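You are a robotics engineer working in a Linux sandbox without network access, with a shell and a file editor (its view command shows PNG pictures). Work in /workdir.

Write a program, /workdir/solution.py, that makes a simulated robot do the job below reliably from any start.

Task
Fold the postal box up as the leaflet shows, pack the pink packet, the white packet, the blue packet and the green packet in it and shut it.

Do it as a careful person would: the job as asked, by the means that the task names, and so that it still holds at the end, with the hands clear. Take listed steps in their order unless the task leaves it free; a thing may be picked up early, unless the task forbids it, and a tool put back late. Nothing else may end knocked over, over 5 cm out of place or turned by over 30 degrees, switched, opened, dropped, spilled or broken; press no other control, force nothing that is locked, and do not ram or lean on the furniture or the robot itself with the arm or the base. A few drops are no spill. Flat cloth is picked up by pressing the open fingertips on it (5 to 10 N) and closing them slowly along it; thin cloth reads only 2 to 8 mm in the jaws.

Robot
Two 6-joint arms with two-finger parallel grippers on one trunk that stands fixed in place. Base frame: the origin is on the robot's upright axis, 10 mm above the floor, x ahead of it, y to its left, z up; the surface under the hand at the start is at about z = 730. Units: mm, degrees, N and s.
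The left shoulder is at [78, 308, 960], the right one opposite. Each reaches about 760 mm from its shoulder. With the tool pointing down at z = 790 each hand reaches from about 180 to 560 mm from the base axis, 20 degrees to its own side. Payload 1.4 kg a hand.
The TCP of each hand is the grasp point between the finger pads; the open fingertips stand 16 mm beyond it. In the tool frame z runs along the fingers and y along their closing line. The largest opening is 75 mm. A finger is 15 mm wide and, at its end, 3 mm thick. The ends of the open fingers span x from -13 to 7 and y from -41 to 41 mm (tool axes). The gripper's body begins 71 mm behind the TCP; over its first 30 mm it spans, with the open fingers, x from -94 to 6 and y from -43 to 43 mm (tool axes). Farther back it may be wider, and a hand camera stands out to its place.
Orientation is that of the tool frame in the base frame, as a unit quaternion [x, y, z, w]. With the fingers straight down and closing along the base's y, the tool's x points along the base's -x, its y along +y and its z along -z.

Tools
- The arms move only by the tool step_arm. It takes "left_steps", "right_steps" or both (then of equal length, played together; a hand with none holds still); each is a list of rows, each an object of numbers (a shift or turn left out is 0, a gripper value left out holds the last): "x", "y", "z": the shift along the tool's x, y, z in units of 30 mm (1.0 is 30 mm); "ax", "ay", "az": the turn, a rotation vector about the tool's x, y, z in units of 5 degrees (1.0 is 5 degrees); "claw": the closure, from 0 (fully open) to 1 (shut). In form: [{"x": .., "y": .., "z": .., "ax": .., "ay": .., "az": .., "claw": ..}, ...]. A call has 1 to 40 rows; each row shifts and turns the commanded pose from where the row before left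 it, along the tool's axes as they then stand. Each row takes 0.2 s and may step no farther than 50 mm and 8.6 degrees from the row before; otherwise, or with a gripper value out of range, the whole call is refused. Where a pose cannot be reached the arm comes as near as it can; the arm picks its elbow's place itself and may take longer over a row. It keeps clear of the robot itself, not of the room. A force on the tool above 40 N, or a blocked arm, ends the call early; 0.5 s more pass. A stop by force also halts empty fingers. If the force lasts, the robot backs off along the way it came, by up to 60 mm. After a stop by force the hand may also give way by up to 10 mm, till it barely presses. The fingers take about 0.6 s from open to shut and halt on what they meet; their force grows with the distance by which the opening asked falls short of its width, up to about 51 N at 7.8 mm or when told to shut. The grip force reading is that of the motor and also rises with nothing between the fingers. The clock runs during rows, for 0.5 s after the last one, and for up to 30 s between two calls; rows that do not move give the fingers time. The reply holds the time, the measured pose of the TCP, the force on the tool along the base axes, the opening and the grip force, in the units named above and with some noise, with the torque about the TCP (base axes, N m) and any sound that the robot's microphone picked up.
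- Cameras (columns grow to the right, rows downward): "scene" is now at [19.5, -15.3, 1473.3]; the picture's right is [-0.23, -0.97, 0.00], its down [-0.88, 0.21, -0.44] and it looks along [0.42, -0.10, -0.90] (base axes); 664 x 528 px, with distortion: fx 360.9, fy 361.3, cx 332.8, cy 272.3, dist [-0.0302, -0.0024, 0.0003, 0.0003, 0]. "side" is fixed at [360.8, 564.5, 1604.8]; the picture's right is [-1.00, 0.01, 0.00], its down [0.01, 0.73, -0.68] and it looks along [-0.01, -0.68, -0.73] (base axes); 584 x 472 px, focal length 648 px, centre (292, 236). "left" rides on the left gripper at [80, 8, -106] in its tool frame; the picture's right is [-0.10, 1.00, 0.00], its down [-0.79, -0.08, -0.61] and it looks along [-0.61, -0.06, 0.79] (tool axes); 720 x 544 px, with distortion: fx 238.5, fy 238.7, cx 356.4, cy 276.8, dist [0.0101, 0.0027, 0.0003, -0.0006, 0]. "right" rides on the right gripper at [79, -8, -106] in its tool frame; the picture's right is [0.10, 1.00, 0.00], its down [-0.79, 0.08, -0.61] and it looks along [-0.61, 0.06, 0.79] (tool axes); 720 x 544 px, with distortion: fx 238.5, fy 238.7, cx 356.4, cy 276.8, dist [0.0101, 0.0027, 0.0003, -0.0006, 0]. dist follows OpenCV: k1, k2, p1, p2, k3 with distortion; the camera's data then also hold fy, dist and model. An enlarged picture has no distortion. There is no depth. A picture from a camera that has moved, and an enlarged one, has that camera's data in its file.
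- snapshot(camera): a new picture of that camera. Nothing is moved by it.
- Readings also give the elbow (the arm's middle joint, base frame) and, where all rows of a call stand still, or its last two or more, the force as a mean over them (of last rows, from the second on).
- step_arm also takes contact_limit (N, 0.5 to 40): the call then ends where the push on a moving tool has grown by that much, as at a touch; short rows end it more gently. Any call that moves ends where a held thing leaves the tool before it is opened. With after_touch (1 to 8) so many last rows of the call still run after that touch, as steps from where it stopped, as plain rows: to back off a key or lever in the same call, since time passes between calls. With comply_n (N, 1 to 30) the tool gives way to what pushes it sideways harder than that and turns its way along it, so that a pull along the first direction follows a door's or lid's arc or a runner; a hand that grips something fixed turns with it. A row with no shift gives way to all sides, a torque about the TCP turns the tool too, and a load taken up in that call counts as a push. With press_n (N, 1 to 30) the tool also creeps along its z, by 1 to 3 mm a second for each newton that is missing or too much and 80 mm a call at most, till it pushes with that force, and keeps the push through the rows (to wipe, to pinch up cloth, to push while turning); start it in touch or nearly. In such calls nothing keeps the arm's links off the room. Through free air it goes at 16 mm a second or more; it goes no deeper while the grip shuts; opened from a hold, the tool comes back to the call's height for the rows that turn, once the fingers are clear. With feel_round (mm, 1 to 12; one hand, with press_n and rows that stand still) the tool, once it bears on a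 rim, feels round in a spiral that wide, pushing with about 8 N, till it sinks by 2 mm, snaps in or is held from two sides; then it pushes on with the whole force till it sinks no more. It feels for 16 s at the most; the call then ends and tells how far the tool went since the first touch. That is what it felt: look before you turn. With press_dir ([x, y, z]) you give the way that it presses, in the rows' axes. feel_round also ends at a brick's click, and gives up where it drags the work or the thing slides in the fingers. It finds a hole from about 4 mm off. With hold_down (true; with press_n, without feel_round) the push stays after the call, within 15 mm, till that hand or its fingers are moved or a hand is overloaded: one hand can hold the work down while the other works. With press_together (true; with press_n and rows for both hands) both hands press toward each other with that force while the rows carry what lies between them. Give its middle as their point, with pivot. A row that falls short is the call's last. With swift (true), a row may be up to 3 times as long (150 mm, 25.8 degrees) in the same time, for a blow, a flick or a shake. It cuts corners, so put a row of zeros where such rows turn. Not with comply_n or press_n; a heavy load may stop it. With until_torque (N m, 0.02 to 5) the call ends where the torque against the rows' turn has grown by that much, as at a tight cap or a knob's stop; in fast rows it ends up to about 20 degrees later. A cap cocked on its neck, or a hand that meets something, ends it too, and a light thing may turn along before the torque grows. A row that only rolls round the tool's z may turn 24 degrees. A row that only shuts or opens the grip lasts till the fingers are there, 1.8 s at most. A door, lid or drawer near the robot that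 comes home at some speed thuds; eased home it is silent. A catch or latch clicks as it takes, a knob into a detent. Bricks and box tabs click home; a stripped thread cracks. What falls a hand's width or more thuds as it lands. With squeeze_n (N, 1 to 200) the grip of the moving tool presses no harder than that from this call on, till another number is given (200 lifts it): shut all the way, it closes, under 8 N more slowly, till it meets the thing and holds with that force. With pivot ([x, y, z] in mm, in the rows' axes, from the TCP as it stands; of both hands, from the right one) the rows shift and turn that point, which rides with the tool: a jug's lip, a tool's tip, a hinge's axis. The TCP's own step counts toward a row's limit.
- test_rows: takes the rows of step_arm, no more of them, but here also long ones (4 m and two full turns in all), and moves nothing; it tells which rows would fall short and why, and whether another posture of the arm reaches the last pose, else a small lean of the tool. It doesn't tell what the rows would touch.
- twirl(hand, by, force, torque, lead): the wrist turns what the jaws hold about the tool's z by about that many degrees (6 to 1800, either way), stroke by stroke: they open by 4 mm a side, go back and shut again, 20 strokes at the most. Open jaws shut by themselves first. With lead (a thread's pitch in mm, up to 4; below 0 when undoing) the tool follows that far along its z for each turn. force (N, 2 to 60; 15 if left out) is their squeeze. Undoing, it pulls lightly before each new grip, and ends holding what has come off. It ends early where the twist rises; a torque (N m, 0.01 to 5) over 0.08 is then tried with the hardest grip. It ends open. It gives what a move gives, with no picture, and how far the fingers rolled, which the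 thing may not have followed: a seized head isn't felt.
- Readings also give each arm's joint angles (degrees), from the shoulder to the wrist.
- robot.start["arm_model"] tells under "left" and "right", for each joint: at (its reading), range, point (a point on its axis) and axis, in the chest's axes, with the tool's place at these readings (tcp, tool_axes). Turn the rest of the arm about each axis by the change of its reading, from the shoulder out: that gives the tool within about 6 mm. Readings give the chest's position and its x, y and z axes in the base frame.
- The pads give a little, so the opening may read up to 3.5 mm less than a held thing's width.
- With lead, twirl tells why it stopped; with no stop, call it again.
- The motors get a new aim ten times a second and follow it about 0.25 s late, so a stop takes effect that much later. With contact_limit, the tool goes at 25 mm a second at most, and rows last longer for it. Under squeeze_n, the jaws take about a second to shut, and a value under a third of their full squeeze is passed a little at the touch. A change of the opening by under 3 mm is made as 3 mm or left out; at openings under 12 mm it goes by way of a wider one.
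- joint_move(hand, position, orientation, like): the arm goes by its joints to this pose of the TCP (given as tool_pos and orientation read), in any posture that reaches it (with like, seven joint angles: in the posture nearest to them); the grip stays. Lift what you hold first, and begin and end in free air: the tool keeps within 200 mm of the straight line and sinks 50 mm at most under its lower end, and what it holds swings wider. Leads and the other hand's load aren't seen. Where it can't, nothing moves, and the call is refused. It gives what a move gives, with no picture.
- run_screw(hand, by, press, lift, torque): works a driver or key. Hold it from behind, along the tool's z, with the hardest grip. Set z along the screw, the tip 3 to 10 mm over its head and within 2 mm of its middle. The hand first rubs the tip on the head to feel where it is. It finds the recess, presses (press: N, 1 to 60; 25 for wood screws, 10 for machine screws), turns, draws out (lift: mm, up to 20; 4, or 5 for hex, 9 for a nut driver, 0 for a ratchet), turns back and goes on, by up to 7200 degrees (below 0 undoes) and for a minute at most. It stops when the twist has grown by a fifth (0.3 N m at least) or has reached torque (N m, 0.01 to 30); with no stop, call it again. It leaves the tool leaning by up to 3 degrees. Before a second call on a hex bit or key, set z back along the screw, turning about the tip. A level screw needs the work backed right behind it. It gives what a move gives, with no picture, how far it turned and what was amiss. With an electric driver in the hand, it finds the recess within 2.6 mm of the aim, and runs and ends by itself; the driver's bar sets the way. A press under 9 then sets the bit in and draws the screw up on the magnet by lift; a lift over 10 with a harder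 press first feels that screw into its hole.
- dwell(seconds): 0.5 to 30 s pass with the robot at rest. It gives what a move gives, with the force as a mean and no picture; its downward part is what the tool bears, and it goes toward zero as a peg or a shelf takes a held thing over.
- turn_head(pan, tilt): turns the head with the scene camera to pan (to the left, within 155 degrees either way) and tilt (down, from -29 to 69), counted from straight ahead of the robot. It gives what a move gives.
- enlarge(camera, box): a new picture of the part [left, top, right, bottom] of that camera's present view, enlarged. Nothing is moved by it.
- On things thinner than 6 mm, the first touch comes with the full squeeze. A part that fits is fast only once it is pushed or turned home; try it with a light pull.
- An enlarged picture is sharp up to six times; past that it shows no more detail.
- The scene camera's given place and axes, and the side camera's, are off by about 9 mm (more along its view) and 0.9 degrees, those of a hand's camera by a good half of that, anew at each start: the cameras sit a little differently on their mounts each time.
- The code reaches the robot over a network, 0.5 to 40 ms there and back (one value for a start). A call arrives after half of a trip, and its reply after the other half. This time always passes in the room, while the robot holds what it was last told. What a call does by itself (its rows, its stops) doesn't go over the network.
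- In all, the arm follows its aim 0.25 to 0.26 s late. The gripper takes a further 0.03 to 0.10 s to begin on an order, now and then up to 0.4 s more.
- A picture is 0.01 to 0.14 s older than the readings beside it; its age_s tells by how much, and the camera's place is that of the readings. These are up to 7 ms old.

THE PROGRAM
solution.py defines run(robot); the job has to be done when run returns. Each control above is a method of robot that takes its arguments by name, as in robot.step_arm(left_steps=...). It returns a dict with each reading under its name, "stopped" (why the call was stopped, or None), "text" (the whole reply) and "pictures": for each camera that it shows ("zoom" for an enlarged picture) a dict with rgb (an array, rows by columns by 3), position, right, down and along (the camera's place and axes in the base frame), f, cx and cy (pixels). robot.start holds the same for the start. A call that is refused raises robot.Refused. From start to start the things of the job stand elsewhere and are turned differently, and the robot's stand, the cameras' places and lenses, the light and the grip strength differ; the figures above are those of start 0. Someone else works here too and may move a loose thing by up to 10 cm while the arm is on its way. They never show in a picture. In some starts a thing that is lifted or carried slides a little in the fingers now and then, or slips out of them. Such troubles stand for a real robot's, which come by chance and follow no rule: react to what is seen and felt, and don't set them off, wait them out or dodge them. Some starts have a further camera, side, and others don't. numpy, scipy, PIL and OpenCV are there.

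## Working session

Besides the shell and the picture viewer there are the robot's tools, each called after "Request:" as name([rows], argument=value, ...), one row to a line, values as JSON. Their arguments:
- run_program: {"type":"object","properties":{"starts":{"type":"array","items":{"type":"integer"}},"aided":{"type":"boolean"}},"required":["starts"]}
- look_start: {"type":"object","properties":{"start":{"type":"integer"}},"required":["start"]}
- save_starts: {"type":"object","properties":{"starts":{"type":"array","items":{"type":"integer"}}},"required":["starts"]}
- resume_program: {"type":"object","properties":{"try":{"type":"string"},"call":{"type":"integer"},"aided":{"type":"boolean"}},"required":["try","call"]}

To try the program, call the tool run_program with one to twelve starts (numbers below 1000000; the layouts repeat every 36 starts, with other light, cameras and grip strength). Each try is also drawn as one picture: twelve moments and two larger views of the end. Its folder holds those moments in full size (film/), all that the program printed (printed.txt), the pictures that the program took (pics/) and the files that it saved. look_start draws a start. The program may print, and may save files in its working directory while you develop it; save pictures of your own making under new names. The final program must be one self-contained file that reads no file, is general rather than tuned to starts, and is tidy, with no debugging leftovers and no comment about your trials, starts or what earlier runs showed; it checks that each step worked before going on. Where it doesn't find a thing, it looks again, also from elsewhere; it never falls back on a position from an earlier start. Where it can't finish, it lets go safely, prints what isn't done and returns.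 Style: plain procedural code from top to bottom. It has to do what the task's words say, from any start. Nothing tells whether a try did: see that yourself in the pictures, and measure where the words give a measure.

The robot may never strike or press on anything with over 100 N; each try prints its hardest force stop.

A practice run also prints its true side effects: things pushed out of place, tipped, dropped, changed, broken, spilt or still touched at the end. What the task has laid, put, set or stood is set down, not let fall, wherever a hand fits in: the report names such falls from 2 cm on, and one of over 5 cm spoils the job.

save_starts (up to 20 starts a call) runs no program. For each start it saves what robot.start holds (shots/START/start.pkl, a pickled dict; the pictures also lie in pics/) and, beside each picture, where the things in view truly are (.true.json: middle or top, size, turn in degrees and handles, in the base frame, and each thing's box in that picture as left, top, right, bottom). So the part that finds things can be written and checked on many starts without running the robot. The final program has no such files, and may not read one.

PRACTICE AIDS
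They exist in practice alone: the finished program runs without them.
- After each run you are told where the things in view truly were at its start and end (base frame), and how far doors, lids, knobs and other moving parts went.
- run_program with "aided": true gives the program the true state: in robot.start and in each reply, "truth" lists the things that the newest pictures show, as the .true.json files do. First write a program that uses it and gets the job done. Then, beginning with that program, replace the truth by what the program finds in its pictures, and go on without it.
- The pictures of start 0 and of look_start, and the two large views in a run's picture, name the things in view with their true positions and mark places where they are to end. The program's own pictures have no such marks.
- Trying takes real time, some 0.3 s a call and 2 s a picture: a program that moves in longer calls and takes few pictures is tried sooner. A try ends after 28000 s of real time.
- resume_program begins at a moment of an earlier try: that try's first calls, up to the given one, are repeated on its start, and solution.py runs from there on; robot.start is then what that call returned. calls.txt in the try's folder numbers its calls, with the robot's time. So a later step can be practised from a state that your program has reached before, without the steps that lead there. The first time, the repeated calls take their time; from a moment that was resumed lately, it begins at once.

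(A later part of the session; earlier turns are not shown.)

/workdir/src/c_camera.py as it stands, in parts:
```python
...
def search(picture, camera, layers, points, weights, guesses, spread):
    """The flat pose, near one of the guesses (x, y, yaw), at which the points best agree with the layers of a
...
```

Request:
run_program(starts=[16,11,31,19,5,17,26,20], aided=true)

```text
start 16: the program ran to its end; ended at 239 s after 141 calls; force stops 0; side effects: none; picture: runs/111_start16/film.png
truly, at the start (base frame, mm): postal box middle [444.0, -129.0, 751.0], turned 110.0 degrees; packet middle [674.0, 49.0, 763.0], turned -99.0 degrees; postal box inside top [443.0, -130.0, 753.0], turned 110.0 degrees; packet middle [516.0, 140.0, 760.0], turned 153.0 degrees; packet middle [631.0, 129.0, 761.0], turned 35.0 degrees; packet middle [607.0, 229.0, 764.0], turned 1.0 degrees; postal box back wall middle [336.0, -170.0, 751.0], turned to -0.0 degrees (shut 90.0, open 0.0); postal box right back ear middle [291.0, -47.0, 751.0], turned to 0.0 degrees (shut 90.0, open 0.0); postal box lid middle [232.0, -208.0, 751.0], turned to 0.0 degrees (shut 90.0, open 0.0); postal box right lid wing middle [187.0, -96.0, 751.0], turned to 0.0 degrees (shut 90.0, open 0.0); postal box right side middle [399.0, -7.0, 751.0], turned to 0.0 degrees (shut 90.0, open 0.0); postal box left back ear middle [381.0, -292.0, 751.0], turned to 0.0 degrees (shut 90.0, open 0.0); postal box left lid wing middle [271.0, -322.0, 751.0], turned to 0.0 degrees (shut 90.0, open 0.0); postal box lid flap middle [132.0, -245.0, 751.0], turned to 0.0 degrees (shut 90.0, open 0.0); postal box left side middle [489.0, -252.0, 751.0], turned to 0.0 degrees (shut 90.0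, open 0.0); postal box front wall middle [553.0, -89.0, 751.0], turned to -0.0 degrees (shut 90.0, open 0.0)
truly, at the end (base frame, mm): postal box middle [444.0, -129.0, 751.0], turned 110.0 degrees; packet middle [630.0, 52.0, 763.0], turned -96.0 degrees; postal box inside top [443.0, -130.0, 753.0], turned 110.0 degrees; packet middle [516.0, 140.0, 760.0], turned 153.0 degrees; packet middle [631.0, 129.0, 761.0], turned 35.0 degrees; packet middle [607.0, 229.0, 764.0], turned 1.0 degrees; postal box left lid wing middle [271.0, -322.0, 751.0], turned to 0.0 degrees (shut 90.0, open 0.0); postal box left back ear middle [381.0, -292.0, 751.0], turned to 0.0 degrees (shut 90.0, open 0.0); postal box lid flap middle [132.0, -245.0, 751.0], turned to 0.0 degrees (shut 90.0, open 0.0); postal box lid middle [232.0, -208.0, 751.0], turned to 0.0 degrees (shut 90.0, open 0.0)
truly, parts that move: postal box back wall turns from 90 (shut) to 0 (open) degrees: -0 at the start, -0 to -0 on the way, -0 at the end; postal box right back ear turns from 90 (shut) to 0 (open) degrees: 0 at the start, 0 to 0 on the way, 0 at the end; postal box lid turns from 90 (shut) to 0 (open) degrees: 0 at the start, 0 to 0 on the way, 0 at the end; postal box right lid wing turns from 90 (shut) to 0 (open) degrees: 0 at the start, 0 to 0 on the way, 0 at the end; postal box right side turns from 90 (shut) to 0 (open) degrees: 0 at the start, 0 to 0 on the way, 0 at the end; postal box left back ear turns from 90 (shut) to 0 (open) degrees: 0 at the start, 0 to 0 on the way, 0 at the end; postal box left lid wing turns from 90 (shut) to 0 (open) degrees: 0 at the start, 0 to 0 on the way, 0 at the end; postal box lid flap turns from 90 (shut) to 0 (open) degrees: 0 at the start,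 0 to 0 on the way, 0 at the end

start 11: the program ran to its end; ended at 137 s after 90 calls; force stops 0; side effects: none; picture: runs/111_start11/film.png
truly, at the start (base frame, mm): postal box middle [329.0, -155.0, 737.0], turned 115.0 degrees; packet middle [539.0, 179.0, 749.0], turned 133.0 degrees; postal box inside top [327.0, -155.0, 739.0], turned 115.0 degrees; packet middle [406.0, 126.0, 745.0], turned -132.0 degrees; packet middle [569.0, 66.0, 746.0], turned -167.0 degrees; packet middle [672.0, -32.0, 750.0], turned 108.0 degrees; postal box back wall middle [224.0, -204.0, 737.0], turned to -0.0 degrees (shut 90.0, open 0.0); postal box right side middle [273.0, -36.0, 737.0], turned to 0.0 degrees (shut 90.0, open 0.0); postal box right back ear middle [169.0, -86.0, 737.0], turned to 0.0 degrees (shut 90.0, open 0.0); postal box front wall middle [433.0, -105.0, 737.0], turned to -0.0 degrees (shut 90.0, open 0.0); postal box left side middle [384.0, -273.0, 737.0], turned to 0.0 degrees (shut 90.0, open 0.0); postal box wall top middle [458.0, -94.0, 737.0], turned to -0.0 degrees (shut 90.0, open 0.0); postal box left back ear middle [280.0, -322.0, 737.0], turned to 0.0 degrees (shut 90.0, open 0.0); postal box right front ear middle [379.0, 14.0, 737.0], turned to -0.0 degrees (shut 90.0, open 0.0); postal box inner wall middle [482.0, -82.0, 737.0], turned to 0.0 degrees (shut 90.0, open 0.0); postal box lid middle [124.0, -251.0, 737.0], turned to 0.0 degrees (shut 90.0, open 0.0)
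truly, at the end (base frame, mm): postal box middle [329.0, -155.0, 737.0], turned 115.0 degrees; packet middle [539.0, 179.0, 749.0], turned 133.0 degrees; postal box inside top [327.0, -155.0, 739.0], turned 115.0 degrees; packet middle [406.0, 126.0, 745.0], turned -132.0 degrees; packet middle [569.0, 66.0, 746.0], turned -167.0 degrees; packet middle [758.0, -56.0, 750.0], turned 110.0 degrees; postal box left lid wing middle [173.0, -362.0, 737.0], turned to 0.0 degrees (shut 90.0, open 0.0); postal box left back ear middle [280.0, -322.0, 737.0], turned to 0.0 degrees (shut 90.0, open 0.0); postal box leaflet middle [562.0, -405.0, 868.0], turned -139.0 degrees; postal box left side middle [384.0, -273.0, 737.0], turned to 0.0 degrees (shut 90.0, open 0.0); postal box lid middle [124.0, -251.0, 737.0], turned to 0.0 degrees (shut 90.0, open 0.0); postal box back wall middle [224.0, -204.0, 737.0], turned to -0.0 degrees (shut 90.0, open 0.0)
truly, parts that move: postal box back wall turns from 90 (shut) to 0 (open) degrees: -0 at the start, -0 to -0 on the way, -0 at the end; postal box right side turns from 90 (shut) to 0 (open) degrees: 0 at the start, 0 to 0 on the way, 0 at the end; postal box right back ear turns from 90 (shut) to 0 (open) degrees: 0 at the start, 0 to 0 on the way, 0 at the end; postal box front wall turns from 90 (shut) to 0 (open) degrees: -0 at the start, -0 to -0 on the way, -0 at the end; postal box left side turns from 90 (shut) to 0 (open) degrees: 0 at the start, 0 to 0 on the way, 0 at the end; postal box wall top turns from 90 (shut) to 0 (open) degrees: -0 at the start, -0 to -0 on the way, -0 at the end; postal box left back ear turns from 90 (shut) to 0 (open) degrees: 0 at the start, 0 to 0 on the way, 0 at the end; postal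 box right front ear turns from 90 (shut) to 0 (open) degrees: -0 at the start, -0 to -0 on the way, -0 at the end

start 31: the program ran to its end; ended at 175 s after 98 calls; force stops 0; side effects: none; picture: runs/111_start31/film.png
truly, at the start (base frame, mm): postal box middle [412.0, -137.0, 732.0], turned 127.0 degrees; packet middle [531.0, 215.0, 743.0], turned -80.0 degrees; postal box inside top [411.0, -138.0, 733.0], turned 127.0 degrees; packet middle [673.0, 208.0, 740.0], turned 134.0 degrees; packet middle [408.0, 155.0, 741.0], turned 55.0 degrees; packet middle [688.0, 22.0, 744.0], turned 27.0 degrees; postal box back wall middle [319.0, -206.0, 732.0], turned to -0.0 degrees (shut 90.0, open 0.0); postal box right back ear middle [242.0, -101.0, 732.0], turned to 0.0 degrees (shut 90.0, open 0.0); postal box right side middle [334.0, -32.0, 732.0], turned to 0.0 degrees (shut 90.0, open 0.0); postal box left back ear middle [397.0, -311.0, 732.0], turned to 0.0 degrees (shut 90.0, open 0.0); postal box right front ear middle [429.0, 37.0, 732.0], turned to -0.0 degrees (shut 90.0, open 0.0); postal box left side middle [490.0, -243.0, 732.0], turned to 0.0 degrees (shut 90.0, open 0.0); postal box lid middle [230.0, -272.0, 732.0], turned to 0.0 degrees (shut 90.0, open 0.0); postal box front wall middle [505.0, -69.0, 732.0], turned to -0.0 degrees (shut 90.0, open 0.0); postal box right lid wing middle [156.0, -177.0, 732.0], turned to 0.0 degrees (shut 90.0, open 0.0); postal box left lid wing middle [300.0, -371.0, 732.0], turned to 0.0 degrees (shut 90.0, open 0.0)
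truly, at the end (base frame, mm): postal box middle [412.0, -137.0, 732.0], turned 127.0 degrees; packet middle [531.0, 215.0, 743.0], turned -80.0 degrees; postal box inside top [411.0, -138.0, 733.0], turned 127.0 degrees; packet middle [673.0, 208.0, 740.0], turned 134.0 degrees; packet middle [408.0, 155.0, 741.0], turned 55.0 degrees; packet middle [567.0, 344.0, 744.0], turned 18.0 degrees; postal box left lid wing middle [300.0, -371.0, 732.0], turned to 0.0 degrees (shut 90.0, open 0.0); postal box lid flap middle [145.0, -335.0, 732.0], turned to 0.0 degrees (shut 90.0, open 0.0); postal box leaflet middle [537.0, -400.0, 863.0], turned -132.0 degrees; postal box lid middle [230.0, -272.0, 732.0], turned to 0.0 degrees (shut 90.0, open 0.0); postal box left back ear middle [397.0, -311.0, 732.0], turned to 0.0 degrees (shut 90.0, open 0.0); plywood divider middle [58.0, -731.0, 789.0], turned -128.0 degrees; postal box back wall middle [319.0, -206.0, 732.0], turned to -0.0 degrees (shut 90.0, open 0.0); plywood divider middle [35.0, -761.0, 789.0], turned -128.0 degrees
truly, parts that move: postal box back wall turns from 90 (shut) to 0 (open) degrees: -0 at the start, -0 to -0 on the way, -0 at the end; postal box right back ear turns from 90 (shut) to 0 (open) degrees: 0 at the start, 0 to 0 on the way, 0 at the end; postal box right side turns from 90 (shut) to 0 (open) degrees: 0 at the start, 0 to 0 on the way, 0 at the end; postal box left back ear turns from 90 (shut) to 0 (open) degrees: 0 at the start, 0 to 0 on the way, 0 at the end; postal box right front ear turns from 90 (shut) to 0 (open) degrees: -0 at the start, -0 to -0 on the way, -0 at the end; postal box left side turns from 90 (shut) to 0 (open) degrees: 0 at the start, 0 to 0 on the way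, 0 at the end; postal box lid turns from 90 (shut) to 0 (open) degrees: 0 at the start, 0 to 0 on the way, 0 at the end; postal box front wall turns from 90 (shut) to 0 (open) degrees: -0 at the start, -0 to -0 on the way, -0 at the end

start 19: the program ran to its end; ended at 223 s after 111 calls; force stops 0; side effects: none; picture: runs/111_start19/film.png
truly, at the start (base frame, mm): postal box middle [373.0, -213.0, 739.0], turned 130.0 degrees; packet middle [735.0, -134.0, 751.0], turned 23.0 degrees; postal box inside top [371.0, -214.0, 741.0], turned 130.0 degrees; packet middle [649.0, -251.0, 747.0], turned -62.0 degrees; packet middle [525.0, 7.0, 748.0], turned -152.0 degrees; packet middle [640.0, -54.0, 752.0], turned 49.0 degrees; postal box right front ear middle [379.0, -38.0, 739.0], turned to -0.0 degrees (shut 90.0, open 0.0); postal box right side middle [289.0, -113.0, 739.0], turned to 0.0 degrees (shut 90.0, open 0.0); postal box back wall middle [284.0, -288.0, 739.0], turned to -0.0 degrees (shut 90.0, open 0.0); postal box right back ear middle [201.0, -187.0, 739.0], turned to 0.0 degrees (shut 90.0, open 0.0); postal box wall top middle [482.0, -121.0, 739.0], turned to -0.0 degrees (shut 90.0, open 0.0); postal box inner wall middle [503.0, -104.0, 739.0], turned to 0.0 degrees (shut 90.0, open 0.0); postal box front wall middle [461.0, -139.0, 739.0], turned to -0.0 degrees (shut 90.0, open 0.0); postal box left side middle [457.0, -313.0, 739.0], turned to 0.0 degrees (shut 90.0, open 0.0); postal box left back ear middle [368.0, -387.0, 739.0], turned to 0.0 degrees (shut 90.0, open 0.0); postal box lid middle [199.0, -359.0, 739.0], turned to 0.0 degrees (shut 90.0, open 0.0)
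truly, at the end (base frame, mm): postal box middle [373.0, -213.0, 739.0], turned 130.0 degrees; packet middle [261.0, -678.0, 751.0], turned -62.0 degrees; postal box inside top [371.0, -214.0, 741.0], turned 130.0 degrees; packet middle [649.0, -251.0, 747.0], turned -62.0 degrees; packet middle [525.0, 7.0, 748.0], turned -152.0 degrees; packet middle [640.0, -54.0, 752.0], turned 49.0 degrees; postal box left lid wing middle [274.0, -453.0, 739.0], turned to 0.0 degrees (shut 90.0, open 0.0); postal box lid middle [199.0, -359.0, 739.0], turned to 0.0 degrees (shut 90.0, open 0.0); postal box lid flap middle [118.0, -427.0, 739.0], turned to 0.0 degrees (shut 90.0, open 0.0); postal box left back ear middle [368.0, -387.0, 739.0], turned to 0.0 degrees (shut 90.0, open 0.0); postal box leaflet middle [534.0, -545.0, 870.0], turned -149.0 degrees; postal box back wall middle [284.0, -288.0, 739.0], turned to 0.0 degrees (shut 90.0, open 0.0); postal box right lid wing middle [119.0, -268.0, 739.0], turned to 0.0 degrees (shut 90.0, open 0.0); postal box left side middle [457.0, -313.0, 739.0], turned to 0.0 degrees (shut 90.0, open 0.0); postal box right back ear middle [201.0, -187.0, 739.0], turned to 0.0 degrees (shut 90.0, open 0.0)
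truly, parts that move: postal box right front ear turns from 90 (shut) to 0 (open) degrees: -0 at the start, -0 to -0 on the way, -0 at the end; postal box right side turns from 90 (shut) to 0 (open) degrees: 0 at the start, 0 to 0 on the way, 0 at the end; postal box back wall turns from 90 (shut) to 0 (open) degrees: -0 at the start, -0 to -0 on the way, 0 at the end; postal box right back ear turns from 90 (shut) to 0 (open) degrees: 0 at the start, 0 to 0 on the way, 0 at the end; postal box wall top turns from 90 (shut) to 0 (open) degrees: -0 at the start, -0 to -0 on the way, 0 at the end; postal box inner wall turns from 90 (shut) to 0 (open) degrees: 0 at the start, 0 to 0 on the way, 0 at the end; postal box front wall turns from 90 (shut) to 0 (open) degrees: -0 at the start, -0 to -0 on the way, -0 at the end; postal box left side turns from 90 (shut) to 0 (open) degrees: 0 at the start, 0 to 0 on the way, 0 at the end

start 5: the program ran to its end; ended at 195 s after 102 calls; force stops 0; side effects: none; picture: runs/111_start5/film.png
truly, at the start (base frame, mm): postal box middle [381.0, -161.0, 745.0], turned 140.0 degrees; packet middle [570.0, 20.0, 756.0], turned -130.0 degrees; postal box inside top [380.0, -163.0, 746.0], turned 140.0 degrees; packet middle [583.0, 258.0, 753.0], turned -56.0 degrees; packet middle [585.0, 146.0, 754.0], turned -4.0 degrees; packet middle [702.0, -26.0, 757.0], turned -122.0 degrees; postal box back wall middle [307.0, -250.0, 745.0], turned to -0.0 degrees (shut 90.0, open 0.0); postal box right side middle [281.0, -77.0, 745.0], turned to 0.0 degrees (shut 90.0, open 0.0); postal box left side middle [481.0, -246.0, 745.0], turned to 0.0 degrees (shut 90.0, open 0.0); postal box right back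 ear middle [207.0, -165.0, 745.0], turned to 0.0 degrees (shut 90.0, open 0.0); postal box front wall middle [456.0, -73.0, 745.0], turned to -0.0 degrees (shut 90.0, open 0.0); postal box left back ear middle [407.0, -334.0, 745.0], turned to 0.0 degrees (shut 90.0, open 0.0); postal box wall top middle [473.0, -52.0, 745.0], turned to -0.0 degrees (shut 90.0, open 0.0); postal box lid middle [235.0, -334.0, 745.0], turned to 0.0 degrees (shut 90.0, open 0.0); postal box right front ear middle [357.0, 13.0, 745.0], turned to -0.0 degrees (shut 90.0, open 0.0); postal box left front ear middle [557.0, -156.0, 745.0], turned to -0.0 degrees (shut 90.0, open 0.0)
truly, at the end (base frame, mm): postal box middle [381.0, -161.0, 745.0], turned 140.0 degrees; packet middle [570.0, 20.0, 756.0], turned -130.0 degrees; postal box inside top [380.0, -163.0, 746.0], turned 140.0 degrees; packet middle [583.0, 258.0, 753.0], turned -56.0 degrees; packet middle [585.0, 146.0, 754.0], turned -4.0 degrees; packet middle [424.0, 129.0, 757.0], turned -130.0 degrees; postal box left lid wing middle [326.0, -415.0, 745.0], turned to 0.0 degrees (shut 90.0, open 0.0); postal box lid flap middle [167.0, -416.0, 745.0], turned to 0.0 degrees (shut 90.0, open 0.0); postal box lid middle [235.0, -334.0, 745.0], turned to 0.0 degrees (shut 90.0, open 0.0); postal box leaflet middle [538.0, -430.0, 876.0], turned -131.0 degrees; postal box left back ear middle [407.0, -334.0, 745.0], turned to 0.0 degrees (shut 90.0, open 0.0); postal box back wall middle [307.0, -250.0, 745.0], turned to -0.0 degrees (shut 90.0, open 0.0); postal box right lid wing middle [141.0, -259.0, 745.0], turned to 0.0 degrees (shut 90.0, open 0.0); postal box right back ear middle [207.0, -165.0, 745.0], turned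 to 0.0 degrees (shut 90.0, open 0.0); postal box left side middle [481.0, -246.0, 745.0], turned to 0.0 degrees (shut 90.0, open 0.0)
truly, parts that move: postal box back wall turns from 90 (shut) to 0 (open) degrees: -0 at the start, -0 to -0 on the way, -0 at the end; postal box right side turns from 90 (shut) to 0 (open) degrees: 0 at the start, 0 to 0 on the way, 0 at the end; postal box left side turns from 90 (shut) to 0 (open) degrees: 0 at the start, 0 to 0 on the way, 0 at the end; postal box right back ear turns from 90 (shut) to 0 (open) degrees: 0 at the start, 0 to 0 on the way, 0 at the end; postal box front wall turns from 90 (shut) to 0 (open) degrees: -0 at the start, -0 to -0 on the way, -0 at the end; postal box left back ear turns from 90 (shut) to 0 (open) degrees: 0 at the start, 0 to 0 on the way, 0 at the end; postal box wall top turns from 90 (shut) to 0 (open) degrees: -0 at the start, -0 to -0 on the way, -0 at the end; postal box lid turns from 90 (shut) to 0 (open) degrees: 0 at the start, 0 to 0 on the way, 0 at the end

start 17: the program ran to its end; ended at 211 s after 110 calls; force stops 0; side effects: none; picture: runs/111_start17/film.png
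truly, at the start (base frame, mm): postal box middle [397.0, -237.0, 746.0], turned 110.0 degrees; packet middle [580.0, 79.0, 757.0], turned 35.0 degrees; postal box inside top [396.0, -238.0, 747.0], turned 110.0 degrees; packet middle [470.0, 22.0, 754.0], turned -46.0 degrees; packet middle [695.0, -110.0, 755.0], turned -172.0 degrees; packet middle [707.0, 33.0, 758.0], turned -35.0 degrees; postal box back wall middle [288.0, -277.0, 746.0], turned to -0.0 degrees (shut 90.0, open 0.0); postal box right side middle [352.0, -114.0, 746.0], turned to 0.0 degrees (shut 90.0, open 0.0); postal box right back ear middle [244.0, -154.0, 746.0], turned to 0.0 degrees (shut 90.0, open 0.0); postal box front wall middle [506.0, -197.0, 746.0], turned to -0.0 degrees (shut 90.0, open 0.0); postal box right front ear middle [463.0, -74.0, 746.0], turned to -0.0 degrees (shut 90.0, open 0.0); postal box left side middle [442.0, -360.0, 746.0], turned to 0.0 degrees (shut 90.0, open 0.0); postal box lid middle [185.0, -315.0, 746.0], turned to 0.0 degrees (shut 90.0, open 0.0); postal box left back ear middle [334.0, -399.0, 746.0], turned to 0.0 degrees (shut 90.0, open 0.0); postal box wall top middle [532.0, -188.0, 746.0], turned to -0.0 degrees (shut 90.0, open 0.0); postal box right lid wing middle [140.0, -202.0, 746.0], turned to 0.0 degrees (shut 90.0, open 0.0)
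truly, at the end (base frame, mm): postal box middle [397.0, -237.0, 746.0], turned 110.0 degrees; packet middle [580.0, 79.0, 757.0], turned 35.0 degrees; postal box inside top [396.0, -238.0, 747.0], turned 110.0 degrees; packet middle [470.0, 22.0, 754.0], turned -46.0 degrees; packet middle [294.0, -616.0, 755.0], turned 129.0 degrees; packet middle [675.0, 219.0, 758.0], turned -8.0 degrees; postal box left lid wing middle [223.0, -429.0, 746.0], turned to 0.0 degrees (shut 90.0, open 0.0); postal box left back ear middle [334.0, -399.0, 746.0], turned to 0.0 degrees (shut 90.0, open 0.0); postal box lid middle [185.0, -315.0, 746.0], turned to 0.0 degrees (shut 90.0, open 0.0); postal box back wall middle [288.0, -277.0, 746.0], turned to -0.0 degrees (shut 90.0, open 0.0); postal box lid flap middle [85.0, -351.0, 746.0], turned to 0.0 degrees (shut 90.0, open 0.0); postal box left side middle [442.0, -360.0, 746.0], turned to 0.0 degrees (shut 90.0, open 0.0); postal box leaflet middle [610.0, -430.0, 877.0], turned -136.0 degrees; postal box right lid wing middle [140.0, -202.0, 746.0], turned to 0.0 degrees (shut 90.0, open 0.0)
truly, parts that move: postal box back wall turns from 90 (shut) to 0 (open) degrees: -0 at the start, -0 to -0 on the way, -0 at the end; postal box right side turns from 90 (shut) to 0 (open) degrees: 0 at the start, 0 to 0 on the way, 0 at the end; postal box right back ear turns from 90 (shut) to 0 (open) degrees: 0 at the start, 0 to 0 on the way, 0 at the end; postal box front wall turns from 90 (shut) to 0 (open) degrees: -0 at the start, -0 to -0 on the way, -0 at the end; postal box right front ear turns from 90 (shut) to 0 (open) degrees: -0 at the start, -0 to -0 on the way, -0 at the end; postal box left side turns from 90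 (shut) to 0 (open) degrees: 0 at the start, 0 to 0 on the way, 0 at the end; postal box lid turns from 90 (shut) to 0 (open) degrees: 0 at the start, 0 to 0 on the way, 0 at the end; postal box left back ear turns from 90 (shut) to 0 (open) degrees: 0 at the start, 0 to 0 on the way, 0 at the end

start 26: the program ran to its end; ended at 238 s after 133 calls; force stops 0; side effects: none; picture: runs/111_start26/film.png
truly, at the start (base frame, mm): postal box middle [392.0, -134.0, 749.0], turned 139.0 degrees; packet middle [717.0, 242.0, 761.0], turned -20.0 degrees; postal box inside top [391.0, -135.0, 751.0], turned 139.0 degrees; packet middle [575.0, 146.0, 757.0], turned 58.0 degrees; packet middle [488.0, 225.0, 758.0], turned -59.0 degrees; packet middle [718.0, 30.0, 762.0], turned 75.0 degrees; postal box right side middle [294.0, -48.0, 749.0], turned to 0.0 degrees (shut 90.0, open 0.0); postal box right back ear middle [218.0, -135.0, 749.0], turned to 0.0 degrees (shut 90.0, open 0.0); postal box right front ear middle [371.0, 41.0, 749.0], turned to -0.0 degrees (shut 90.0, open 0.0); postal box back wall middle [316.0, -221.0, 749.0], turned to -0.0 degrees (shut 90.0, open 0.0); postal box right lid wing middle [150.0, -227.0, 749.0], turned to 0.0 degrees (shut 90.0, open 0.0); postal box lid middle [244.0, -304.0, 749.0], turned to 0.0 degrees (shut 90.0, open 0.0); postal box front wall middle [468.0, -46.0, 749.0], turned to -0.0 degrees (shut 90.0, open 0.0); postal box inner wall middle [504.0, -5.0, 749.0], turned to 0.0 degrees (shut 90.0, open 0.0); postal box wall top middle [486.0, -25.0, 749.0], turned to -0.0 degrees (shut 90.0, open 0.0); postal box left side middle [491.0, -219.0, 749.0], turned to 0.0 degrees (shut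 90.0, open 0.0)
truly, at the end (base frame, mm): postal box middle [392.0, -134.0, 749.0], turned 139.0 degrees; packet middle [601.0, 345.0, 761.0], turned 5.0 degrees; postal box inside top [391.0, -135.0, 751.0], turned 139.0 degrees; packet middle [575.0, 146.0, 757.0], turned 58.0 degrees; packet middle [488.0, 225.0, 758.0], turned -59.0 degrees; packet middle [623.0, 60.0, 762.0], turned 69.0 degrees; postal box lid flap middle [174.0, -384.0, 749.0], turned to 0.0 degrees (shut 90.0, open 0.0); postal box left lid wing middle [333.0, -386.0, 749.0], turned to 0.0 degrees (shut 90.0, open 0.0); postal box lid middle [244.0, -304.0, 749.0], turned to 0.0 degrees (shut 90.0, open 0.0); postal box leaflet middle [534.0, -365.0, 880.0], turned -131.0 degrees; plywood divider middle [28.0, -684.0, 806.0], turned -132.0 degrees; postal box left back ear middle [415.0, -306.0, 749.0], turned to 0.0 degrees (shut 90.0, open 0.0); plywood divider middle [3.0, -712.0, 806.0], turned -132.0 degrees; postal box back wall middle [316.0, -221.0, 749.0], turned to -0.0 degrees (shut 90.0, open 0.0); postal box right lid wing middle [150.0, -227.0, 749.0], turned to 0.0 degrees (shut 90.0, open 0.0); plywood divider middle [-23.0, -741.0, 806.0], turned -132.0 degrees
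truly, parts that move: postal box right side turns from 90 (shut) to 0 (open) degrees: 0 at the start, 0 to 0 on the way, 0 at the end; postal box right back ear turns from 90 (shut) to 0 (open) degrees: 0 at the start, 0 to 0 on the way, 0 at the end; postal box right front ear turns from 90 (shut) to 0 (open) degrees: -0 at the start, -0 to -0 on the way, -0 at the end; postal box back wall turns from 90 (shut) to 0 (open) degrees: -0 at the start, -0 to -0 on the way, -0 at the end; postal box right lid wing turns from 90 (shut) to 0 (open) degrees: 0 at the start, 0 to 0 on the way, 0 at the end; postal box lid turns from 90 (shut) to 0 (open) degrees: 0 at the start, 0 to 0 on the way, 0 at the end; postal box front wall turns from 90 (shut) to 0 (open) degrees: -0 at the start, -0 to -0 on the way, -0 at the end; postal box inner wall turns from 90 (shut) to 0 (open) degrees: 0 at the start, 0 to 0 on the way, 0 at the end

start 20: the program ran to its end; ended at 373 s after 240 calls; force stops 0; side effects: none; picture: runs/111_start20/film.png
truly, at the start (base frame, mm): postal box middle [524.0, -50.0, 747.0], turned 127.0 degrees; packet middle [617.0, 361.0, 758.0], turned -163.0 degrees; postal box inside top [523.0, -51.0, 748.0], turned 127.0 degrees; packet middle [498.0, 195.0, 755.0], turned 49.0 degrees; packet middle [673.0, 246.0, 756.0], turned -139.0 degrees; packet middle [742.0, 85.0, 759.0], turned 173.0 degrees; postal box right lid wing middle [269.0, -94.0, 747.0], turned to 0.0 degrees (shut 90.0, open 0.0); postal box right back ear middle [353.0, -17.0, 747.0], turned to 0.0 degrees (shut 90.0, open 0.0); postal box lid middle [344.0, -188.0, 747.0], turned to 0.0 degrees (shut 90.0, open 0.0); postal box back wall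 middle [432.0, -121.0, 747.0], turned to -0.0 degrees (shut 90.0, open 0.0); postal box lid flap middle [260.0, -252.0, 747.0], turned to 0.0 degrees (shut 90.0, open 0.0); postal box right side middle [445.0, 53.0, 747.0], turned to 0.0 degrees (shut 90.0, open 0.0); postal box left lid wing middle [415.0, -286.0, 747.0], turned to 0.0 degrees (shut 90.0, open 0.0); postal box left back ear middle [512.0, -224.0, 747.0], turned to 0.0 degrees (shut 90.0, open 0.0); postal box right front ear middle [538.0, 125.0, 747.0], turned to -0.0 degrees (shut 90.0, open 0.0); postal box left side middle [604.0, -154.0, 747.0], turned to 0.0 degrees (shut 90.0, open 0.0)
truly, at the end (base frame, mm): postal box middle [524.0, -50.0, 747.0], turned 127.0 degrees; packet middle [617.0, 361.0, 758.0], turned -163.0 degrees; postal box inside top [523.0, -51.0, 748.0], turned 127.0 degrees; packet middle [498.0, 195.0, 755.0], turned 49.0 degrees; packet middle [673.0, 246.0, 756.0], turned -139.0 degrees; packet middle [742.0, 85.0, 759.0], turned 173.0 degrees; plywood divider middle [131.0, -702.0, 804.0], turned -130.0 degrees; postal box lid flap middle [260.0, -252.0, 747.0], turned to 0.0 degrees (shut 90.0, open 0.0); plywood divider middle [107.0, -731.0, 804.0], turned -130.0 degrees; postal box left lid wing middle [415.0, -286.0, 747.0], turned to 0.0 degrees (shut 90.0, open 0.0); plywood divider middle [82.0, -760.0, 804.0], turned -130.0 degrees; postal box lid middle [344.0, -188.0, 747.0], turned to 0.0 degrees (shut 90.0, open 0.0)
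truly, parts that move: postal box right lid wing turns from 90 (shut) to 0 (open) degrees: 0 at the start, 0 to 0 on the way, 0 at the end; postal box right back ear turns from 90 (shut) to 0 (open) degrees: 0 at the start, 0 to 0 on the way, 0 at the end; postal box lid turns from 90 (shut) to 0 (open) degrees: 0 at the start, 0 to 0 on the way, 0 at the end; postal box back wall turns from 90 (shut) to 0 (open) degrees: -0 at the start, -0 to -0 on the way, -0 at the end; postal box lid flap turns from 90 (shut) to 0 (open) degrees: 0 at the start, 0 to 0 on the way, 0 at the end; postal box right side turns from 90 (shut) to 0 (open) degrees: 0 at the start, 0 to 0 on the way, 0 at the end; postal box left lid wing turns from 90 (shut) to 0 (open) degrees: 0 at the start, 0 to 0 on the way, 0 at the end; postal box left back ear turns from 90 (shut) to 0 (open) degrees: 0 at the start, 0 to 0 on the way, 0 at the end
```

```bash
cd /workdir && dev/s 111 | sed 's/blank.*moved \[[^]]*\]//'
```

```text
111_start11  at blue [572 70 11] 561 at green [670 -27 108] 668 fetch left [610 320 2] -17 [15 -0 17] faint left green 14 there green [-0 -0 -0] [green] at green [755 -51 108] 738 place[329 -150 25] -134 place[329 -150 25] -134 NOTHING 
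111_start16  at blue [630 132 32] 594 at pink [668 51 83] 657 place[438 -125 19] -106 draw pink 9 [668 51 83] [670 4 12] there pink [-0 -0 -8]  at pink [692 43 86] 682 place[438 -125 19] -106 draw pink 16 [692 43 86] [691 43 15] there pink [-0 4 11]  at pink [700 85 83] 675 place[438 -125 19] -106 draw pink 11 [700 85 83] [711 83 15] there pink [4 -4 2]  at pink [681 45 80] 671 place[438 -125 19] -106 draw pink 14 [681 45 80] [679 65 12] there pink [5 -3 1]  at pink [625 53 87] 616
111_start17  at blue [705 -111 5] 672 fetch right [310 -620 -52] 28 [8 0 13] there blue [-1 2 4]  grip blue right 27 46 way 80 57 put blue 46 [-0 2 -1] at blue [308 -620 126] 405 at green [711 31 145] 704 fetch left [680 220 -7] -23 [15 0 17] there green [14 -3 -5]  grip green left -23 41 way 24 31 put green 41 [-0 -1 1] at green [678 215 -6] 623
111_start19  at green [628 -41 51] 624 at pink [726 -121 23] 689 fetch right [700 -160 12] -12 [8 0 17] there pink [-9 1 5]  grip pink right -12 43 way 16 31 put pink 43 [0 1 2] at pink [698 -158 12] 654 fetch right [260 -670 -61] 13 [8 0 6] there pink [-2 1 1]  grip pink right 12 43 way 88 126 put pink 43 [0 3 -0] at pink [258 -669 118] 419
111_start20  GIVEUP@240 the hands cameras cannot be matched with the flat box
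111_start26  at pink [720 230 158] 664 fetch left [610 340 4] 40 [-8 -0 13] there pink [1 -0 0]  grip pink left 40 43 way 29 27 put pink 43 [-1 1 -1] at pink [606 335 7] 547 at green [714 19 80] 711 place[390 -138 47] -104 draw green 9 [714 19 80] [710 55 17] there green [-0 0 -1]  at green [710 95 74] 682 place[390 -138 47] -104 draw green 49 [710 95 74] [666 72 17] there green [3 -4 -1]  at green [621 51 71] 614
111_start31  at white [668 225 138] 612 at green [679 37 29] 672 fetch left [550 360 7] -18 [8 -2 17] there green [-3 -0 -2]  grip green left -18 42 way 58 45 put green 41 [4 -1 3] at green [556 356 18] 499
111_start5  at pink [561 29 51] 570 at green [690 -16 59] 690 fetch right [410 130 50] -12 [8 -0 13] there green [2 -22 -4]  at green [690 -16 58] 690 fetch right [410 130 50] -11 [8 -0 13] there green [0 -21 -4]  grip green right -11 42 way 53 27 put green 41 [0 0 -0] at green [412 137 52] 388
```

```bash
cd /workdir && dev/s 111 20; grep -H "there" runs/10[3-9]*/o.txt runs/110*/o.txt | sed 's#runs/##;s#/o.txt##' | tr -s ' ' | python3 -c "
import sys,re
n=0
for l in sys.stdin:
    v=[float(x) for x in re.search(r'there \w+ \[(.*?)\]',l)[1].split()];n+=1
    if max(map(abs,v[:2]))>18 or \"['\" in l: print(l.strip())
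print(n)"; grep -H " grip " runs/10[3-9]*/o.txt runs/110*/o.txt | awk '$NF<35 || $NF>52' | sed 's#runs/##;s#/o.txt##'; grep -h " cal " runs/1*/o.txt | awk '{printf "%s:%d ",$4,$5}'; sed -n '/^def colour_maps/,/^def edge_map/p' src/c_camera.py
```

```text
111_start20 blank 88 leaflet [667 -225 -124] 127 cal left 11 29 cal right 5 67 moved [-0 -0 -0] blank 90 leaflet [667 -225 -124] 127 cal left 11 32 cal right 5 66 moved [-0 -0 0] blank 90 leaflet [668 -224 -124] 127 cal left 11 30 cal right 5 65 moved [-0 -0 -0] GIVEUP@240 the hands cameras cannot be matched with the flat box
103_start76:[201] there white [59.6 27.1 -1.5]
103_start76:[1200] there green [20.4 -3.3 1.4]
103_start76:[1204] there green [19.7 -4.9 0.4]
103_start76:[1208] there green [20.4 -7.1 -3.5]
103_start76:[1212] there green [19.3 -6.7 -1.6]
103_start76:[1216] there green [18.9 -5. -1.3]
103_start76:[1220] there green [20.7 -5.1 1.2]
103_start76:[1224] there green [19.8 -7.6 -1.4]
103_start76:[1228] there green [19.9 -4.9 -0.7]
103_start76:[1232] there green [21.2 -5.1 1.3]
103_start76:[1236] there green [21. -5.4 0.5]
108_start112:[1002] there pink [-18.5 37.6 -3.8]
108_start112:[1101] there green [ -4.4 -19.4 -1.2]
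108_start112:[1105] there green [ -5. -20.4 -0.9]
108_start112:[1120] there green [ 2.1 -20.6 -8.9]
108_start112:[1124] there green [ 5.1 -22.9 -5.6]
110_start233:[1001] there pink [ 3. 44.1 -2.5]
110_start238:[985] there white [ 33.2 -20.1 -0. ]
250
106_start116:[352] grip white right -6.5 0.0
108_start112:[1049] grip blue right 43.8 0.0
108_start122:[1048] grip blue left 3.9 0.0
109_start110:[985] grip white left 5.8 22.8
109_start116:[354] grip white right -0.7 0.0
110_start223:[1141] grip blue right 42.9 0.0
110_start223:[1151] grip blue right 34.2 0.0
110_start236:[1118] grip white left 43.8 0.6
11:22 11:30 10:28 10:24 11:33 11:28 10:27 11:24 11:28 8:18 11:22 11:40 11:30 9:20 11:33 11:25 11:45 9:79 11:28 9:19 11:25 9:19 11:22 11:36 11:23 9:22 11:34 11:24 11:39 9:86 11:30 9:22 11:20 11:26 10:23 11:31 11:27 8:18 11:30 9:23 11:33 11:28 11:45 9:79 10:26 11:33 11:41 11:35 11:24 11:29 11:27 11:33 11:19 11:24 1:125 10:45 11:24 11:23 11:26 11:19 11:21 10:35 11:24 9:63 11:38 11:36 11:27 11:21 11:36 11:32 11:33 11:36 11:27 11:32 11:29 11:27 11:46 11:28 11:37 11:33 11:45 11:33 11:37 11:27 11:32 11:26 11:32 11:24 11:24 11:29 5:67 11:32 5:66 11:30 5:65 10:25 11:38 11:34 11:39 11:29 11:42 def colour_maps(picture):
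    """A mask for each of the hues, and how much redder than the table each pixel is."""
    rgb = cv2.GaussianBlur(picture["rgb"].astype(np.float32), (0, 0), 0.8) + 2
    logs = np.log(np.dstack([rgb[..., :2] / rgb[..., 1:], rgb[..., 1]]))
    green = (logs[..., 1] - logs[..., 0] > 0.25) & (logs[..., 0] < -0.1) & (logs[..., 2] > 3)
    table = np.median(logs[green], 0) if green.mean() > 0.02 else np.float32([-0.25, 0.14, 4.4])
    red, yellow, light = np.moveaxis(logs - table, -1, 0)
    maps = {name: np.float32((np.hypot(red - a, yellow - b) < spread) & (light > least))
            for name, (a, b, spread, least) in HUES.items()}
    return {**maps, "redness": rgb[..., 0] - np.exp(table[0]) * rgb[..., 1], "light": light}


def free_edges(poses):
    """Numbers of the edge frames that a camera at the origin sees against what lies beyond the box."""
    frames = poses[EDGE_PANEL] @ EDGES
    across = unit(np.cross(frames[:, :3, 0], frames[:, :3, 3]))
    across *= np.sign((across * frames[:, :3, 1]).sum(1))[:, None]
    return np.flatnonzero(np.all([np.isinf(panel_hits(poses, frames[:, :3, 3] + d * across)).all(0) for d in (2.5, 5, 8)], 0))


def trace_rim(picture, maps, poses, edges, reach):
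    """Where card meets table near those edges. Gives their panels, their points in the flat blank, the pixels
    found and the outward normals there."""
    frames = poses[EDGE_PANEL[edges]] @ EDGES[edges]
    along, outward, normal, middle = np.moveaxis(frames[:, :3], -1, 0)
    half = -CARD / 2 * np.sign((middle * normal).sum(1))[:, None]
    points = middle + half * normal
    at = to_pixels(picture, points)
    out = unit((to_pixels(picture, points + along) - at)[:, ::-1] * [1, -1])
    out *= np.sign(((to_pixels(picture, points + outward) - at) * out).sum(1))[:, None]
    thick = np.maximum(((to_pixels(picture, middle - half * normal) - at) * out).sum(1), 0)
    steps = np.arange(-reach, reach + 0.1, 0.5)
    n = out[:, None]
    line = at[:, None] + steps[:, None] * n
    drop = sample(maps["redness"], line - 0.75 * n) - sample(maps["redness"], line + 0.75 * n)
    fits = (sample(maps["card"], line - 2.5 * n) > 0.9) & (sample(maps["table"], line + (3 + thick[:, None, None]) * n) > 0.9)
    score = drop * fits * (1 - 0.5 * np.abs(steps) / reach)
    i = np.arange(len(at))
    j = np.clip(score.argmax(1), 1, len(steps) - 2)
    for _ in range(2):
        j = np.clip(j + (drop[i, j + 1] > drop[i, j]) - (drop[i, j - 1] > drop[i, j]).astype(int), 1, len(steps) - 2)
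    peak = (drop[i, j + 1] - drop[i, j - 1]) / (2 * drop[i, j] - drop[i, j + 1] - drop[i, j - 1] + 1e-6)
    found = at + (steps[j] + 0.25 * np.clip(peak, -1, 1))[:, None] * out
    good = (score[i, j] > 1.5) & (points[:, 2] > 20)
    return EDGE_PANEL[edges][good], (EDGES[edges, :, 3] + half * (0, 0, 1, 0))[good], found[good], out[good]


def rim_errors(picture, poses, traced):
    panels, points, found, out = traced
    return ((to_pixels(picture, (poses[panels] @ points[..., None])[:, :3, 0]) - found) * out).sum(1)


def fit_view(picture, view, reaches=(40, 30, 20, 12, 8, 5, 4)):
    """Refine view (box to camera) by the panels that still lie flat; also gives the rim that agrees with it."""
    maps, poses = colour_maps(picture), pose_stack(EYE, S["folds"])
    edges = free_edges(view @ poses)
    edges = edges[poses[EDGE_PANEL[edges], 2, 2] > 0.9995]
    for reach in reaches:
        traced = trace_rim(picture, maps, view @ poses, edges, reach)
        fit = least_squares(lambda x: np.r_[rim_errors(picture, motion(x) @ view @ poses, traced), x * reach / 40],
                            np.zeros(6), loss="cauchy", f_scale=reach / 8, max_nfev=15)
        view = motion(fit.x) @ view
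    agree = np.abs(rim_errors(picture, view @ poses, traced)) < 0.7
    return view, tuple(part[agree] for part in traced)


def edge_map(picture, maps):
```

```bash
cd /workdir && ls && ls src dev && wc -l src/* && ls -d runs/* 2>/dev/null | tail -5
```

```text
dev
pics
runs
shots
solution.py
src
start0
dev:
a.png
b.png
base0.py
build.py
c.png
cal25.pkl
cal25b.pkl
cases.py
do
dry.py
dryall
e_.py
ed.py
exp.py
fakesurvey.py
h_fold_earpush.py
h_fold_hook.py
harness.py
hinges.py
k_job_earpush.py
kin0.py
looks.py
m0.png
m1.png
m2.png
mont.py
o
ortho.py
ov.py
ov2.py
q_.py
rect.py
s
src_063
src_088
src_090
src_094
src_098
src_108
src_109
src_110
steps.py
summ.py
sv_0.pkl
sv_1.pkl
sv_10.pkl
sv_11.pkl
sv_12.pkl
sv_13.pkl
sv_14.pkl
sv_15.pkl
sv_16.pkl
sv_17.pkl
sv_18.pkl
sv_19.pkl
sv_2.pkl
sv_20.pkl
sv_21.pkl
sv_22.pkl
sv_23.pkl
sv_24.pkl
sv_25.pkl
sv_26.pkl
sv_27.pkl
sv_28.pkl
sv_29.pkl
sv_3.pkl
sv_30.pkl
sv_31.pkl
sv_32.pkl
sv_33.pkl
sv_34.pkl
sv_35.pkl
sv_4.pkl
sv_5.pkl
sv_6.pkl
sv_7.pkl
sv_8.pkl
sv_9.pkl
t.py
t1.py
t2.py
t3.py
t_back.py
t_calls.py
t_find.py
t_folds.py
t_hold.py
t_jump.py
t_map.py
t_pk.py
t_roll.py
tr.py
vis0.py
whole.py
x.py
y.py

src:
a_geometry.py
b_box.py
c_camera.py
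d_move.py
e_room.py
f_start.py
h_fold.py
i_pack.py
j_arrange.py
k_job.py
   184 src/a_geometry.py
   105 src/b_box.py
   199 src/c_camera.py
   133 src/d_move.py
   291 src/e_room.py
   240 src/f_start.py
   539 src/h_fold.py
   176 src/i_pack.py
   189 src/j_arrange.py
   236 src/k_job.py
  2292 total
runs/111_start19
runs/111_start20
runs/111_start26
runs/111_start31
runs/111_start5
```

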